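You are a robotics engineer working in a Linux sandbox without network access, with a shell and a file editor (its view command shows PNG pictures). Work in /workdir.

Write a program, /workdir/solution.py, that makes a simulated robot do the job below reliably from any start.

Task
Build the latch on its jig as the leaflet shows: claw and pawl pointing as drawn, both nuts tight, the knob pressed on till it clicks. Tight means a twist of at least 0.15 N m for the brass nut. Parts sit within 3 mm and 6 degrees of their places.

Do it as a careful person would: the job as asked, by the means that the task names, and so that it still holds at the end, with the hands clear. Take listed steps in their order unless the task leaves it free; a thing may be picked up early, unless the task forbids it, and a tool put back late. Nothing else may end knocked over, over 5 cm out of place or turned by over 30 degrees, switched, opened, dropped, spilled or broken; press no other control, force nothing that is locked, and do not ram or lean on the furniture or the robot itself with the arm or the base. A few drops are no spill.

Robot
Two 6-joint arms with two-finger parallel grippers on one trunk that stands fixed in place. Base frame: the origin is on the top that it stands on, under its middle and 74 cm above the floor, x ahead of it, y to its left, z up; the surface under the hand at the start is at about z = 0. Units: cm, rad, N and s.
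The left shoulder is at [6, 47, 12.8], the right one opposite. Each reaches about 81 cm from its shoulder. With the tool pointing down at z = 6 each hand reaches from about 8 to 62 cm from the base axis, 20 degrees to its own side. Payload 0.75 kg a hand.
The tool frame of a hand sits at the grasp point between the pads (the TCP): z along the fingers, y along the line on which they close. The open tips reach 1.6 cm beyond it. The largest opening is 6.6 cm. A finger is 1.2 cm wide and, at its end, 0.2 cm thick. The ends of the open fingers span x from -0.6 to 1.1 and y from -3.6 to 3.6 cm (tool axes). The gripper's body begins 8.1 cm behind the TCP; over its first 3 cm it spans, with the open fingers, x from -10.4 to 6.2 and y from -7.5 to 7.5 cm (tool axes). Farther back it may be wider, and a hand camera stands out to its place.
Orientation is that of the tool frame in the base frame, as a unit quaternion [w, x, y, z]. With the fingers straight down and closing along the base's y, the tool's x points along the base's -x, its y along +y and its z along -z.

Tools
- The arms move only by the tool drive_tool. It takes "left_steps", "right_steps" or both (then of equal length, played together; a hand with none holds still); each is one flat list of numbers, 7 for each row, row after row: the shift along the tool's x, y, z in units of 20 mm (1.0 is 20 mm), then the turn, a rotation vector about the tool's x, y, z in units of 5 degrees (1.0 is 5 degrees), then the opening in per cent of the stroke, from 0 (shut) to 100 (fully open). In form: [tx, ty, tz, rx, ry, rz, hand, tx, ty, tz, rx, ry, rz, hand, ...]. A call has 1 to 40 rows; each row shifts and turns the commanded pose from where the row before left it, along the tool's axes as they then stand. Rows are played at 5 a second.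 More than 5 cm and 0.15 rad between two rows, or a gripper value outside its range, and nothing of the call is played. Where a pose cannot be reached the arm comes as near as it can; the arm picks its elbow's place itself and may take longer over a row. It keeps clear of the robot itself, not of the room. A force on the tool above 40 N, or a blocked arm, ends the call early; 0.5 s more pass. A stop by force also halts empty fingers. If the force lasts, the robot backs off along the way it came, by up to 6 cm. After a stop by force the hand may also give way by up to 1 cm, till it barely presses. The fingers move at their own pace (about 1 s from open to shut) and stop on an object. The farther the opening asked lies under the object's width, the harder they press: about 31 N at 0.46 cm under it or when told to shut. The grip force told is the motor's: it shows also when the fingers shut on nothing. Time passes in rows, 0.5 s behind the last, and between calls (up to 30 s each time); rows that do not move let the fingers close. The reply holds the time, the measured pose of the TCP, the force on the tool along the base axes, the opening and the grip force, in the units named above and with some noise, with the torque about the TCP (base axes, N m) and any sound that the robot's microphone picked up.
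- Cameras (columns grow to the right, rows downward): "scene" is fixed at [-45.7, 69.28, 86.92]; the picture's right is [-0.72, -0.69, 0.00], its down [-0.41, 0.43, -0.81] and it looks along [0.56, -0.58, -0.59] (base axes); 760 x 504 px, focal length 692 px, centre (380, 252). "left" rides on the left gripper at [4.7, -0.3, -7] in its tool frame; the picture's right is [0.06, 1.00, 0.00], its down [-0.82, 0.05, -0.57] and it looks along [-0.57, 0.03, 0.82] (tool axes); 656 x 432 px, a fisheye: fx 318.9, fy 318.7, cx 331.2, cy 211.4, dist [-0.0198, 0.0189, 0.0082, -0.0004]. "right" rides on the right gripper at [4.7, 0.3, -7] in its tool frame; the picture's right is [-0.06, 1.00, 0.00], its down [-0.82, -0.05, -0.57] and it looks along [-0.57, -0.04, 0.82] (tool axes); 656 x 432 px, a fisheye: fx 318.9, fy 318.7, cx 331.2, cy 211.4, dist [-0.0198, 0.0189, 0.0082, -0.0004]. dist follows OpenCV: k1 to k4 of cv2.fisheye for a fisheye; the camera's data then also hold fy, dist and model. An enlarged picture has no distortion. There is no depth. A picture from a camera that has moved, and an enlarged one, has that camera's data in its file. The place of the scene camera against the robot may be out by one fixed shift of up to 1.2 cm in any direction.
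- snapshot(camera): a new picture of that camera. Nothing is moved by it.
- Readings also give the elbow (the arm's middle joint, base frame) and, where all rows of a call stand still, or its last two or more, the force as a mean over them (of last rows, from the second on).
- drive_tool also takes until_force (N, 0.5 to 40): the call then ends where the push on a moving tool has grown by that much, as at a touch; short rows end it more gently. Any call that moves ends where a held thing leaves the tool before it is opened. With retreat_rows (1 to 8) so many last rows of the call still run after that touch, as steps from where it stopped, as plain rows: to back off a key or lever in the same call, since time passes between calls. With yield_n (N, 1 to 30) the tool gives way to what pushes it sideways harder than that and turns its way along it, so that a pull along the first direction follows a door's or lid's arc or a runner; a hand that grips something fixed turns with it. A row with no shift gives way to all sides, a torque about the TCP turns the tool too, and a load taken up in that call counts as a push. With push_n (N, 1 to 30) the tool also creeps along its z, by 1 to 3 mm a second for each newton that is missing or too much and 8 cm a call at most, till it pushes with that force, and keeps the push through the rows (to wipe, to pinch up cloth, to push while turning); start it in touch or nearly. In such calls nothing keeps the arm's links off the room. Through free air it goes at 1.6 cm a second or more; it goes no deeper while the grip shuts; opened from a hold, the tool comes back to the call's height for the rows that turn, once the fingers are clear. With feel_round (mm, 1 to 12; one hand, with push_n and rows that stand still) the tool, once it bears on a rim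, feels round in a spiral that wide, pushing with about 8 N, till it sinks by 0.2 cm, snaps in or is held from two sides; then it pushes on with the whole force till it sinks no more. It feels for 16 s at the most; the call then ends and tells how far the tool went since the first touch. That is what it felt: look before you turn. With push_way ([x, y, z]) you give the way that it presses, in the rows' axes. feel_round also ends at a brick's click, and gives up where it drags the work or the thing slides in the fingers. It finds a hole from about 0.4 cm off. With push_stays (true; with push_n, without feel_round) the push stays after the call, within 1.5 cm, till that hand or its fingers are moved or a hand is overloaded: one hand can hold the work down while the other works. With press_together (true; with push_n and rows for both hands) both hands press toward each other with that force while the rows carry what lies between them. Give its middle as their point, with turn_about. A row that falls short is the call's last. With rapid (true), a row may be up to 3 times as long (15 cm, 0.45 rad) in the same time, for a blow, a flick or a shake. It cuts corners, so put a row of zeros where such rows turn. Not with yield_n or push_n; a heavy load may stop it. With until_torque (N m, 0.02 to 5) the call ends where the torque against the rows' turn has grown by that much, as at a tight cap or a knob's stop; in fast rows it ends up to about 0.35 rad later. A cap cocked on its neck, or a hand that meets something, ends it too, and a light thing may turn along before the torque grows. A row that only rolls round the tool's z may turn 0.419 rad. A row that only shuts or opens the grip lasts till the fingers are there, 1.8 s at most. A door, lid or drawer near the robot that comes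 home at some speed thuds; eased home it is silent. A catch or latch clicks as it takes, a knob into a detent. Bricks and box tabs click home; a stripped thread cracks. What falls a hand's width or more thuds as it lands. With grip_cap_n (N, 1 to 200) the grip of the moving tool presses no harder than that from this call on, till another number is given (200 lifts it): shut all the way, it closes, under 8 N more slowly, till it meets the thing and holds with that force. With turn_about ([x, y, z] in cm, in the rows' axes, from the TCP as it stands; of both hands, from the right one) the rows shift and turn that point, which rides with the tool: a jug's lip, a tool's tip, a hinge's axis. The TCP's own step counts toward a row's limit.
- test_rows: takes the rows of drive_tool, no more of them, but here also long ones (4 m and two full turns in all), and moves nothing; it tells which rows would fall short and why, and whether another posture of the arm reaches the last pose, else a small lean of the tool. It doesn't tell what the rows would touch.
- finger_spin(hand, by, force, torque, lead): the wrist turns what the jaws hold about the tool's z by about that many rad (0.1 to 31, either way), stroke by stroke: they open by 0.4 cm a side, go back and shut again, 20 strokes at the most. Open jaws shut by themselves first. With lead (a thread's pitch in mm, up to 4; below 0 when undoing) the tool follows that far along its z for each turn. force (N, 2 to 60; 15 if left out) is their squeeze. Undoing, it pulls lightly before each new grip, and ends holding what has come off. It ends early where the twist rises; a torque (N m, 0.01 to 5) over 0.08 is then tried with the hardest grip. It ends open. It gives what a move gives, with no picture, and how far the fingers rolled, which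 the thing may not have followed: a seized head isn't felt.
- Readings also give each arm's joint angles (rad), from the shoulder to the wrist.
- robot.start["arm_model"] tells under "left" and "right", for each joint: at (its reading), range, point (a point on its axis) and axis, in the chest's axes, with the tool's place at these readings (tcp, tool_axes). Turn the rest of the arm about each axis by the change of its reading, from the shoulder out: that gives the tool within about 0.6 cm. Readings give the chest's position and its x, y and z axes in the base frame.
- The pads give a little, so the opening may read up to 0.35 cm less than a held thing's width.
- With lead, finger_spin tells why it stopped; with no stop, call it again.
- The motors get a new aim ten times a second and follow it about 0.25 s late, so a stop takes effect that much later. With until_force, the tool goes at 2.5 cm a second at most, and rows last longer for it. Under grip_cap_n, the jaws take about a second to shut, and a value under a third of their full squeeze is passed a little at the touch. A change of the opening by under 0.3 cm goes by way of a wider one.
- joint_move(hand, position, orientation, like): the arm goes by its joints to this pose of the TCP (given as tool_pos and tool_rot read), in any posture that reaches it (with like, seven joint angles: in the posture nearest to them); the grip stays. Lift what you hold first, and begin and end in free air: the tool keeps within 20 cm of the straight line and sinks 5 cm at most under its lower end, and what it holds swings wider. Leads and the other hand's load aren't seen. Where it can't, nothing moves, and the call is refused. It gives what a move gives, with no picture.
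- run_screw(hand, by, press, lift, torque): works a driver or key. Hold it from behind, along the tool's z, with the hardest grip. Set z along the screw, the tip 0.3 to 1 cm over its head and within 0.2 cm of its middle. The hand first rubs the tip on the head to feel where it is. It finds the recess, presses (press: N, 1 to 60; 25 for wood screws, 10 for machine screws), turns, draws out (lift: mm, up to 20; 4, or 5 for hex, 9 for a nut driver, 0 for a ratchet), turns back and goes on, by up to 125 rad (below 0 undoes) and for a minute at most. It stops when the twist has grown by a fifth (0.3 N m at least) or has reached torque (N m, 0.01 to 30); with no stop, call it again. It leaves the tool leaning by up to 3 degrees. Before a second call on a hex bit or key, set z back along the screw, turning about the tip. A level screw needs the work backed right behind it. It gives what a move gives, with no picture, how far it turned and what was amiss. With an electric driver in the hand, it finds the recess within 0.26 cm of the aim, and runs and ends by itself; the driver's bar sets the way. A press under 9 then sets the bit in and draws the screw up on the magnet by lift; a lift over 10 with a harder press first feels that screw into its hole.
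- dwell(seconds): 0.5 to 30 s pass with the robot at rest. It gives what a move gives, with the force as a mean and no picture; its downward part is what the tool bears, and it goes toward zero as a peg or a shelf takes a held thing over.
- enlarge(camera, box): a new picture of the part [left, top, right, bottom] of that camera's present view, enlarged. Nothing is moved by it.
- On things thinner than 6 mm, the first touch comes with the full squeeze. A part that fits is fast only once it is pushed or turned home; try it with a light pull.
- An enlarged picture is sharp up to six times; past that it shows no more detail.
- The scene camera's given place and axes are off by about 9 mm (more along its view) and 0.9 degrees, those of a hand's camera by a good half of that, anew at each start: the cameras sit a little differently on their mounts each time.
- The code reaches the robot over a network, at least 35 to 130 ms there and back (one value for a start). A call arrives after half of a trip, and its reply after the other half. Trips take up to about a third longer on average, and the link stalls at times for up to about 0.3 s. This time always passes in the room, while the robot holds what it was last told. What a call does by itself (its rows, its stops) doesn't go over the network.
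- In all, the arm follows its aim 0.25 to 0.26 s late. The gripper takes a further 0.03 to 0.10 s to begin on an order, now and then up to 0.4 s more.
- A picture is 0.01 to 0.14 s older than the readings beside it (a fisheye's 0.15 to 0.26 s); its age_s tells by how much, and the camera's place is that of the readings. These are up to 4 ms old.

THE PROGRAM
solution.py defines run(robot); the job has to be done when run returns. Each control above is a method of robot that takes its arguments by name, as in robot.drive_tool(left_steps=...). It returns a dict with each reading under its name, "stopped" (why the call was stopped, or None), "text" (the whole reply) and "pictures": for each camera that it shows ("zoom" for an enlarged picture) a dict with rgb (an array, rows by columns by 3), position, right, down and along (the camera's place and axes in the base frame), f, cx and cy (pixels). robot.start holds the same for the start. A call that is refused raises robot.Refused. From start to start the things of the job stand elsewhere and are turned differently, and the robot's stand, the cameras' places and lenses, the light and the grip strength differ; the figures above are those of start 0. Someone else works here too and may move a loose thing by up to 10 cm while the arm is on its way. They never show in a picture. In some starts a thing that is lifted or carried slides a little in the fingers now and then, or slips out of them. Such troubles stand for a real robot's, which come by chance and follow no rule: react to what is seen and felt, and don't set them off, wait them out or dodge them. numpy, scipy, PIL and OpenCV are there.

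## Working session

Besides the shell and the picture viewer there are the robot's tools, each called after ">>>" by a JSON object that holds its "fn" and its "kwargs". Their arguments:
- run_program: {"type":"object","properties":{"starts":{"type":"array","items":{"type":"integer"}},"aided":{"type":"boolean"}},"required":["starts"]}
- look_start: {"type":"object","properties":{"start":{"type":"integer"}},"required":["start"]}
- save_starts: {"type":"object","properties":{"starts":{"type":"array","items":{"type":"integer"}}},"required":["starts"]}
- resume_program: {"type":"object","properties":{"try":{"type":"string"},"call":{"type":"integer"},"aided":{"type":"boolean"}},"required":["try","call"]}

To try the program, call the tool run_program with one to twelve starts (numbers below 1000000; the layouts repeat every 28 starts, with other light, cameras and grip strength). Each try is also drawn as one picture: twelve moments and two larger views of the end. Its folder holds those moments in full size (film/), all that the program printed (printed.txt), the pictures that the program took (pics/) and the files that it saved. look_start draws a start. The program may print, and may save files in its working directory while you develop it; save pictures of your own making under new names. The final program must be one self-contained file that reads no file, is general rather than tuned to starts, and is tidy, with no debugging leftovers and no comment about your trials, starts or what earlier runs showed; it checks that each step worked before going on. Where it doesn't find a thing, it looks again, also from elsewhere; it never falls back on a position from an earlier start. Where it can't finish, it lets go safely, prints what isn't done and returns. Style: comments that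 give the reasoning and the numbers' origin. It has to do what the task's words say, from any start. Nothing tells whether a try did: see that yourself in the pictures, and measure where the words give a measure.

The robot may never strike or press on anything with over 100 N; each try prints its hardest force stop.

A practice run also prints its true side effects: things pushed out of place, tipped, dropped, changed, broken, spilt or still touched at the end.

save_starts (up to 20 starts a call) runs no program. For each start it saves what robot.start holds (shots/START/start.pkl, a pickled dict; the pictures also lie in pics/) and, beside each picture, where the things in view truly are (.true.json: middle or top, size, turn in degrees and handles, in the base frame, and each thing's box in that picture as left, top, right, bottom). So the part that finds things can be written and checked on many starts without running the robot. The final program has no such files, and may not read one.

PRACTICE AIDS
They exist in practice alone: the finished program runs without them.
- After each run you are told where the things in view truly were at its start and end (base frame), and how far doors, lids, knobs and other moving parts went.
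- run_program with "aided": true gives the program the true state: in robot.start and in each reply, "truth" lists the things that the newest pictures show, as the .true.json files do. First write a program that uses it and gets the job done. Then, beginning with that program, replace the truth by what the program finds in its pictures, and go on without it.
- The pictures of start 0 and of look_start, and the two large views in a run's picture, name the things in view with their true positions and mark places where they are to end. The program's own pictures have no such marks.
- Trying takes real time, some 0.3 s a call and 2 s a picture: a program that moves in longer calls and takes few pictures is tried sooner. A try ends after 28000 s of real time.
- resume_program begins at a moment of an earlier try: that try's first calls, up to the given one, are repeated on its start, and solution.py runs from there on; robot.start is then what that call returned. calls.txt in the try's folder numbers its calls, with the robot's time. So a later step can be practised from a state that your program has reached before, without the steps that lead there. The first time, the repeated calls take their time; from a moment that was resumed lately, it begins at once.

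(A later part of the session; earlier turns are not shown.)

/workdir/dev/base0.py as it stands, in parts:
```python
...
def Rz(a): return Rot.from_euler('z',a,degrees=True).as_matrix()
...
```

>>> {"fn": "run_program", "kwargs": {"starts": [1], "aided": true}}

```text
start 1: the program ran to its end; ended at 74 s after 86 calls; force stops 0; side effects: none; picture: runs/007_start1/film.png
truly, at the start (base frame, cm): latch bracket middle [30.5, 33.9, 1.1], turned -171.0 degrees; pivot bolt middle [41.3, -15.9, 1.8], turned 2.0 degrees; pivot bolt middle [18.9, 1.9, 1.8], turned 74.0 degrees; forked claw middle [45.7, -23.6, 0.4], turned 145.0 degrees; latch pawl middle [29.2, -14.5, 1.0], turned 56.0 degrees; cover strap middle [36.4, -25.1, 1.4], turned -102.0 degrees; brass nut middle [27.7, 11.3, 0.8], turned -60.0 degrees; brass nut middle [20.4, -36.7, 0.8], turned -14.0 degrees; release knob middle [49.2, -30.1, 1.3], turned 106.0 degrees; bracket rest middle [35.0, 25.1, 0.6], turned -64.0 degrees; strap rest middle [36.4, -25.1, 0.6], turned -102.0 degrees; leaflet middle [61.0, -4.9, 13.3], turned -91.0 degrees
truly, at the end (base frame, cm): latch bracket middle [30.5, 33.9, 1.1], turned -171.0 degrees; pivot bolt middle [41.3, -15.9, 1.8], turned 2.0 degrees; pivot bolt middle [18.9, 1.9, 1.8], turned 74.0 degrees; forked claw middle [45.7, -23.6, 0.4], turned 145.0 degrees; latch pawl middle [29.2, -14.5, 1.0], turned 56.0 degrees; cover strap middle [36.4, -25.1, 1.4], turned -102.0 degrees; brass nut middle [27.7, 11.3, 0.8], turned -60.0 degrees; brass nut middle [20.4, -36.7, 0.8], turned -14.0 degrees; release knob middle [49.2, -30.1, 1.3], turned 106.0 degrees; strap rest middle [36.4, -25.1, 0.6], turned -102.0 degrees; bracket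 rest middle [35.0, 25.1, 0.6], turned -64.0 degrees; leaflet middle [61.0, -4.9, 13.3], turned -91.0 degrees
f its own 972.4 328.5 329.1 (656, 656, 3)
jig [216, 96, 446, 326] 2.59 times; it has an f, cx and cy of its own 824.9 328.4 328.9 (656, 656, 3)
jig [216, 96, 446, 326] 2.59 times; it has an f, cx and cy of its own 824.9 328.4 328.9 (656, 656, 3)
jig [216, 96, 446, 326] 2.59 times; it has an f, cx and cy of its own 824.9 328.4 328.9 (656, 656, 3)
jig [216, 96, 446, 326] 2.59 times; it has an f, cx and cy of its own 824.9 328.4 328.9 (656, 656, 3)
jig [216, 96, 446, 326] 2.59 times; it has an f, cx and cy of its own 824.9 328.4 328.9 (656, 656, 3)
ref left [45.29  2.92 13.04] None it found no way there; nothing moved
jig [216, 96, 446, 326] 2.59 times; it has an f, cx and cy of its own 824.9 328.4 328.9 (656, 656, 3)
leaflet [201, 81, 461, 341] 2.22 times; it has an f, cx and cy of its own 709.0 328.5 328.9 (656, 656, 3)
leaflet [256, 136, 406, 286] 4.20 times; it has an f, cx and cy of its own 1339.7 328.7 329.6 (656, 656, 3)
fing100 [131, 11, 531, 411] 1.18 times; it has an f, cx and cy of its own 377.7 328.3 328.7 (656, 656, 3)
fing100 [131, 11, 531, 411] 1.18 times; it has an f, cx and cy of its own 377.7 328.3 328.7 (656, 656, 3)
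fing50 [131, 11, 531, 411] 1.18 times; it has an f, cx and cy of its own 377.7 328.3 328.7 (656, 656, 3)
fing50 [131, 11, 531, 411] 1.18 times; it has an f, cx and cy of its own 377.7 328.3 328.7 (656, 656, 3)
fing25 [206, 86, 456, 336] 2.34 times; it has an f, cx and cy of its own 745.0 328.5 329.0 (656, 656, 3)
fing25 [206, 86, 456, 336] 2.34 times; it has an f, cx and cy of its own 745.0 328.5 329.0 (656, 656, 3)
fing0 [206, 86, 456, 336] 2.34 times; it has an f, cx and cy of its own 745.0 328.5 329.0 (656, 656, 3)
fing0 [206, 86, 456, 336] 2.34 times; it has an f, cx and cy of its own 745.0 328.5 329.0 (656, 656, 3)
big [0, 0, 656, 432] 0.48 times; it has an f, cx and cy of its own 152.9 327.8 327.8 (656, 656, 3)
corner [500, 20, 600, 120] 2.80 times; it has an f, cx and cy of its own 892.6 -542.5 901.7 (656, 656, 3)
flat [200, 100, 400, 150] 2.99 times; it has an f, cx and cy of its own 952.8 437.0 606.9 (656, 656, 3)
hand [201, 81, 461, 341] 2.22 times; it has an f, cx and cy of its own 709.0 328.5 328.9 (656, 656, 3)
hand [201, 81, 461, 341] 2.22 times; it has an f, cx and cy of its own 709.0 328.5 328.9 (656, 656, 3)
hand [201, 81, 461, 341] 2.22 times; it has an f, cx and cy of its own 709.0 328.5 328.9 (656, 656, 3)
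hand [201, 81, 461, 341] 2.22 times; it has an f, cx and cy of its own 709.0 328.5 328.9 (656, 656, 3)
```

```bash
cd /workdir; grep ref runs/007_start1/printed.txt; cat > dev/u.py <<'E'
import pickle,cv2,numpy as np
def mont(ims,path,cols=4,size=None,gamma=1):
    if size: ims=[cv2.resize(i,(size,int(size*i.shape[0]/i.shape[1])),interpolation=cv2.INTER_AREA) for i in ims]
    H=max(i.shape[0] for i in ims);W=max(i.shape[1] for i in ims)
    ims=[np.pad(i,((0,H-i.shape[0]),(0,W-i.shape[1]),(0,0))) for i in ims]
    while len(ims)%cols: ims.append(ims[0]*0)
    m=np.vstack([np.hstack(ims[i:i+cols]) for i in range(0,len(ims),cols)])
    if gamma!=1: m=(255*(m/255.)**gamma).astype(np.uint8)
    cv2.imwrite(path,m[...,::-1])
E
python3 - <<'E'
import sys; sys.path.insert(0,'dev')
from u import *
st,L=pickle.load(open('runs/007_start1/look2.pkl','rb'))
print([(i,e[0]) for i,e in enumerate(L)])
mont([e[3]['rgb'] for e in L if e[0]=='bracket'],'view/a.png',3,gamma=.55)
mont([e[3]['rgb'] for e in L if e[0] in('leaflet',)],'view/b.png',2)
mont([e[3]['rgb'] for e in L if e[0] in('hand',) or e[1]=='left' and e[0] in('full25','full0','fing25','fing100')],'view/c.png',4,size=490,gamma=.6)
for e in L:
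    if e[0] in('big','corner','flat','fing0'): print(e[0],e[3]['along'],e[3]['right'])
E
```

```text
ref left [19.239 39.888  5.547] [ 0.507 -1.17   3.014 -0.016  0.689  0.027] it found no way there; nothing moved
ref left [45.29  2.92 13.04] None it found no way there; nothing moved
[(0, 'bracket'), (1, 'bracket'), (2, 'bracket'), (3, 'bracket'), (4, 'bracket'), (5, 'bracket'), (6, 'jig'), (7, 'jig'), (8, 'jig'), (9, 'jig'), (10, 'jig'), (11, 'jig'), (12, 'leaflet'), (13, 'leaflet'), (14, 'full100'), (15, 'fing100'), (16, 'full100'), (17, 'fing100'), (18, 'full50'), (19, 'fing50'), (20, 'full50'), (21, 'fing50'), (22, 'full25'), (23, 'fing25'), (24, 'full25'), (25, 'fing25'), (26, 'full0'), (27, 'fing0'), (28, 'full0'), (29, 'fing0'), (30, 'big'), (31, 'corner'), (32, 'flat'), (33, 'hand'), (34, 'hand'), (35, 'hand'), (36, 'hand')]
fing0 [ 0.3055 -0.4616 -0.8328] [8.342e-01 5.515e-01 3.000e-04]
fing0 [ 0.304   0.4514 -0.8389] [-0.8317  0.5552 -0.0026]
big [ 0.3055 -0.4616 -0.8328] [8.342e-01 5.515e-01 3.000e-04]
corner [ 0.3055 -0.4616 -0.8328] [8.342e-01 5.515e-01 3.000e-04]
flat [ 0.3055 -0.4616 -0.8328] [8.342e-01 5.515e-01 3.000e-04]
```

View /workdir/view/a.png

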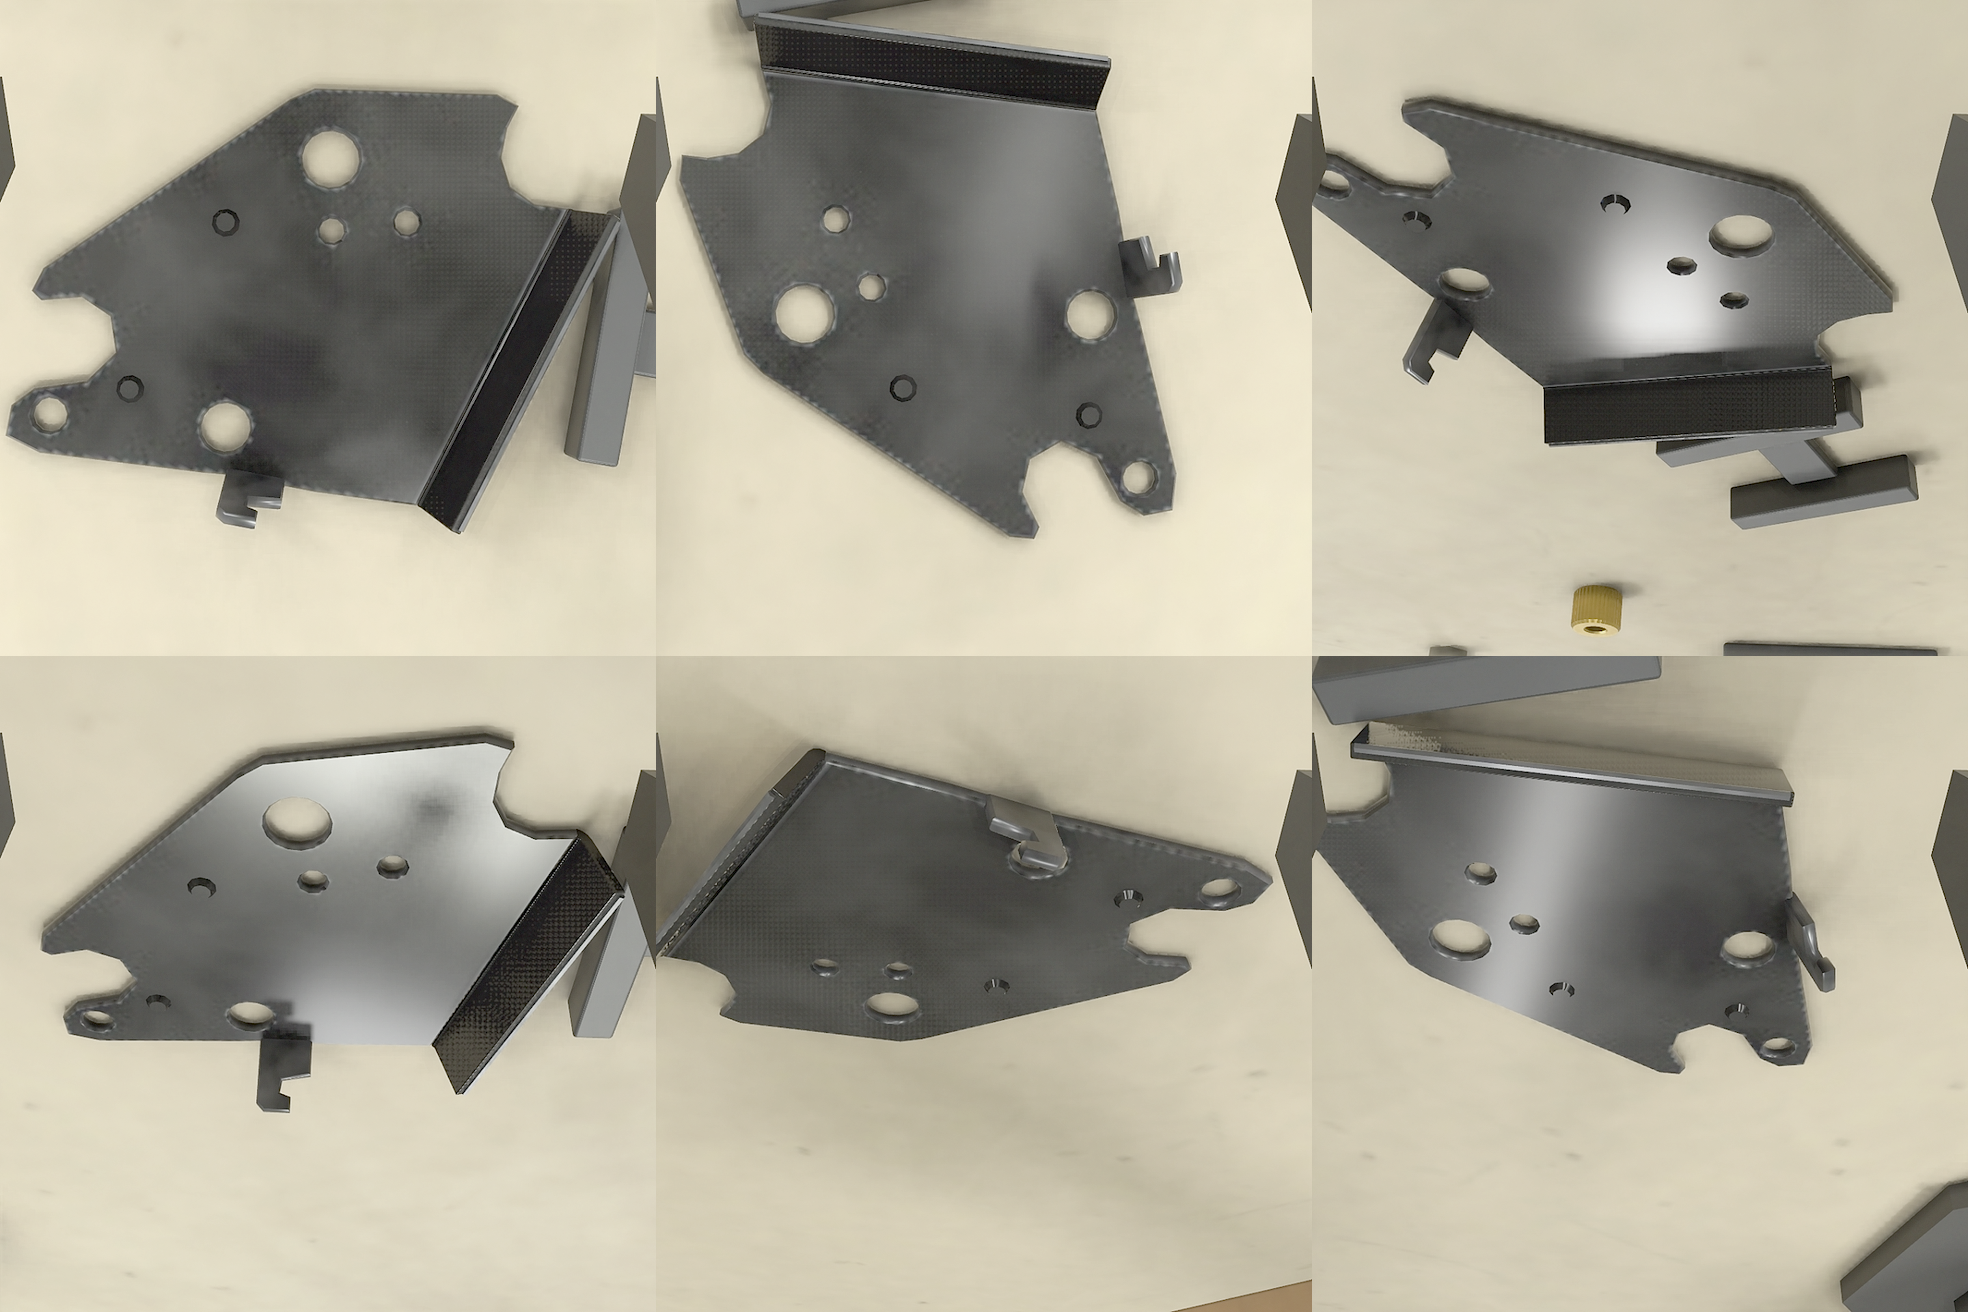

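View /workdir/view/b.png

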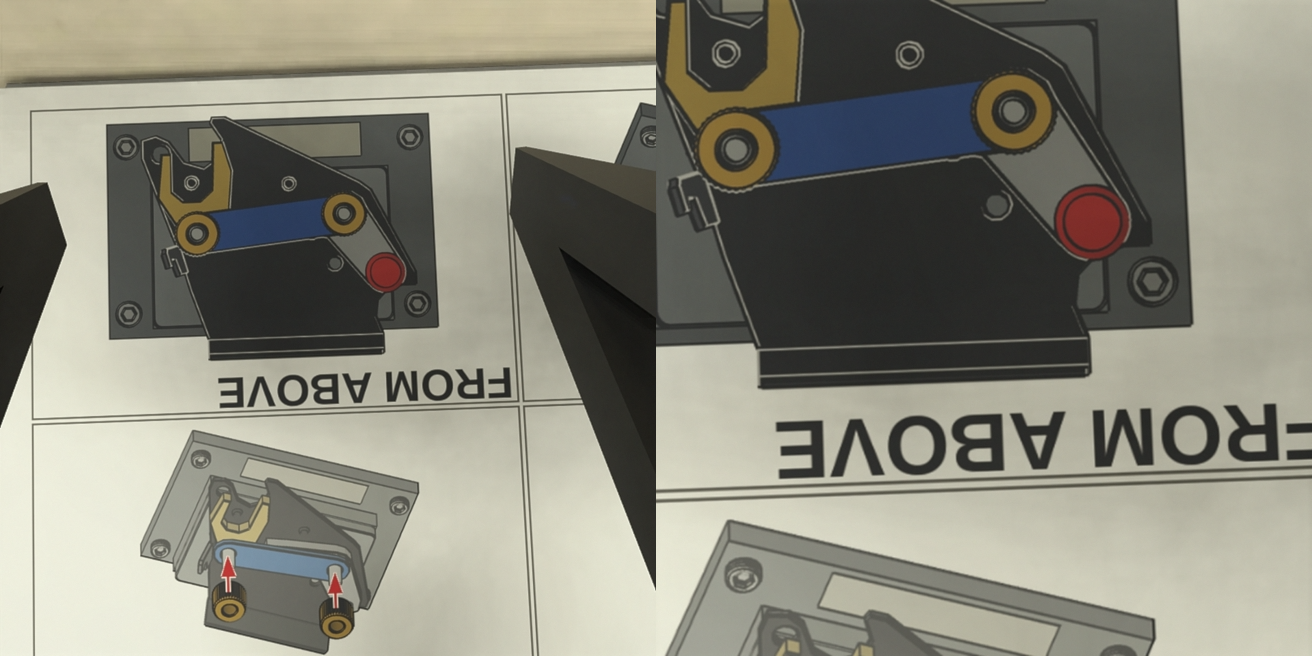

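View /workdir/view/c.png

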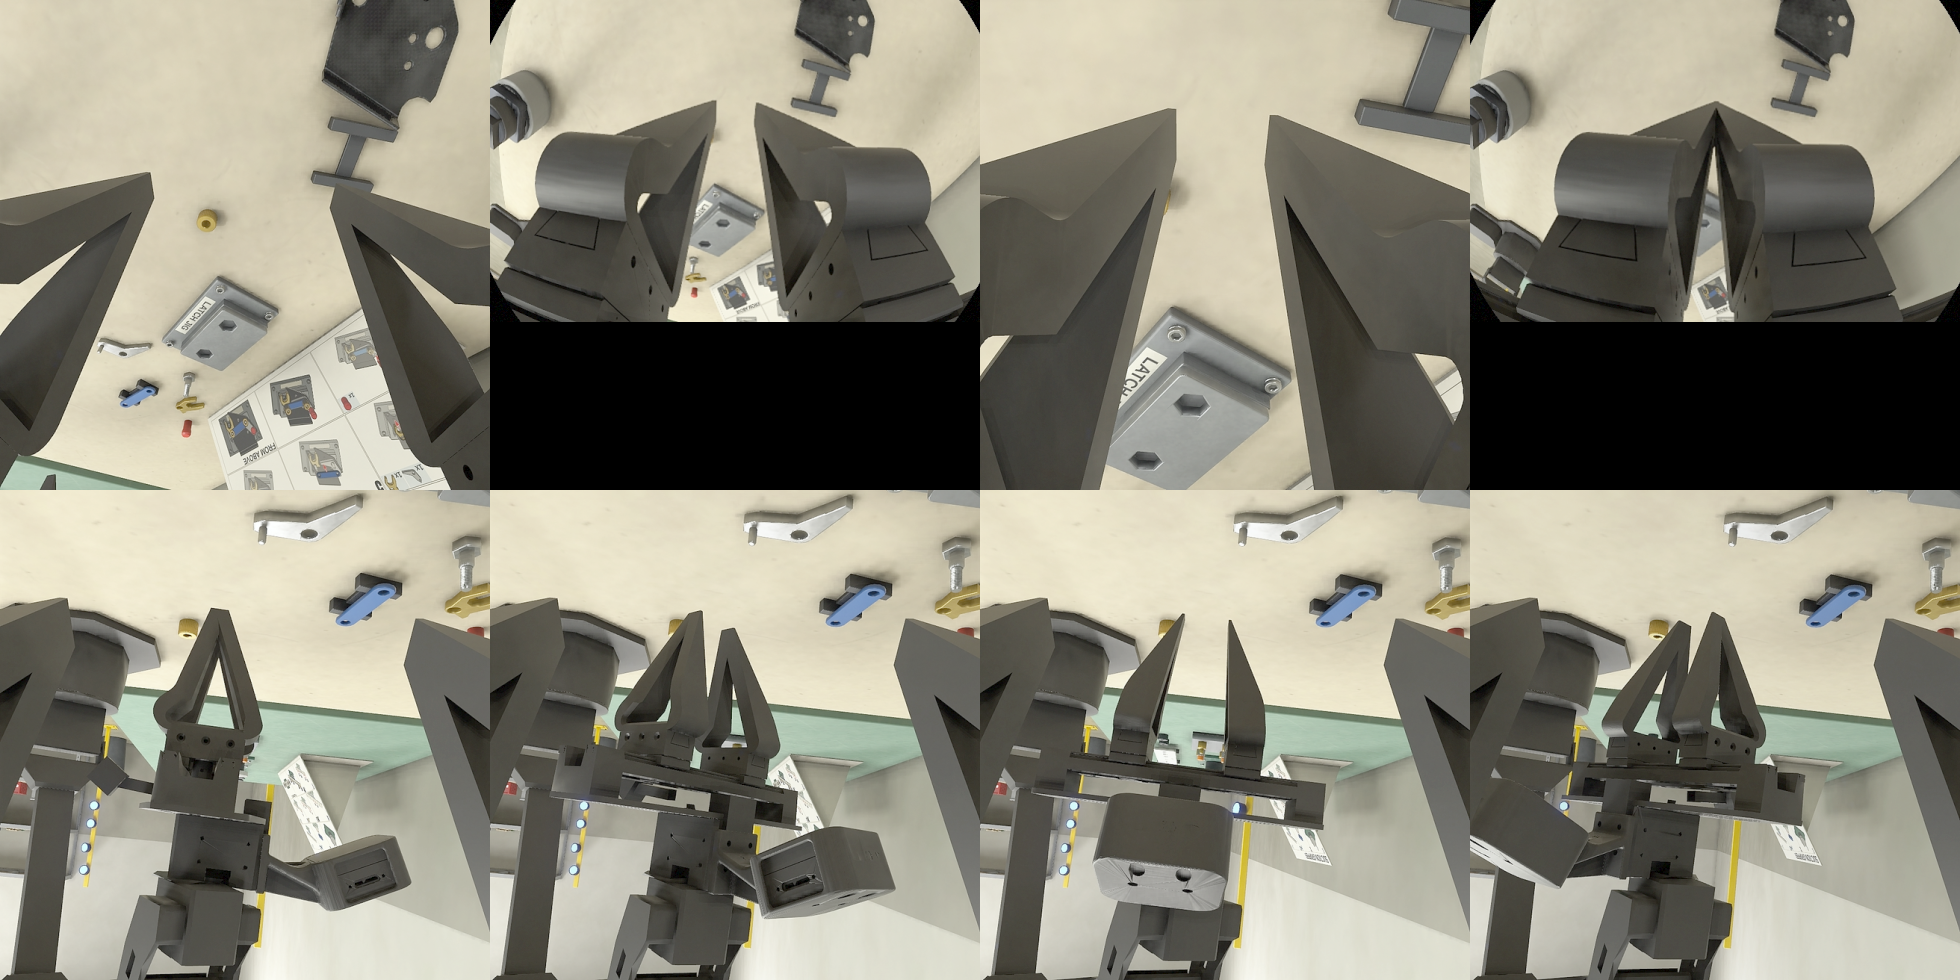

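```bash
cd /workdir; cat > dev/rect.py <<'E'
import sys; sys.path.insert(0,'dev')
from u import *
from base0 import *
L1=pickle.load(open('runs/005_start1/look1.pkl','rb')); st,L2=pickle.load(open('runs/007_start1/look2.pkl','rb'))
def rect(z,c,yaw,zt,half,s,gamma=1):
    n=int(2*half*s); u=(np.arange(n)+.5)/s-half; X,Y=np.meshgrid(u,-u)
    P=np.stack([X,Y,0*X+zt],-1)@Rz(yaw).T+np.r_[c,0]
    v=(P-z['position']*10)@np.array([z['right'],z['down'],z['along']]).T
    im=cv2.remap(z['rgb'],(z['f']*v[...,0]/v[...,2]+z['cx']-.5).astype('f4'),(z['f']*v[...,1]/v[...,2]+z['cy']-.5).astype('f4'),cv2.INTER_CUBIC)
    im=(255*(im/255.)**gamma).astype('u1')
    return im
def top(n): return [z for m,f,z in L1 if m==n][0]
if __name__=='__main__':
    ims=[rect(top('pawl'),[292,-145],56,6,50,8),rect(top('claw'),[457,-236],145,8,50,8),rect(top('strap'),[364,-251],-102,16,50,8),
      rect(L2[0][3],[305,339],-171,3,80,5,.6),rect(L2[6][3],[385,-10],-90,26,80,5),rect(L2[7][3],[385,-10],-90,8,80,5)]
    mont(ims,'view/a.png',3)
E
python3 dev/rect.py
```

```text
(no output)
```

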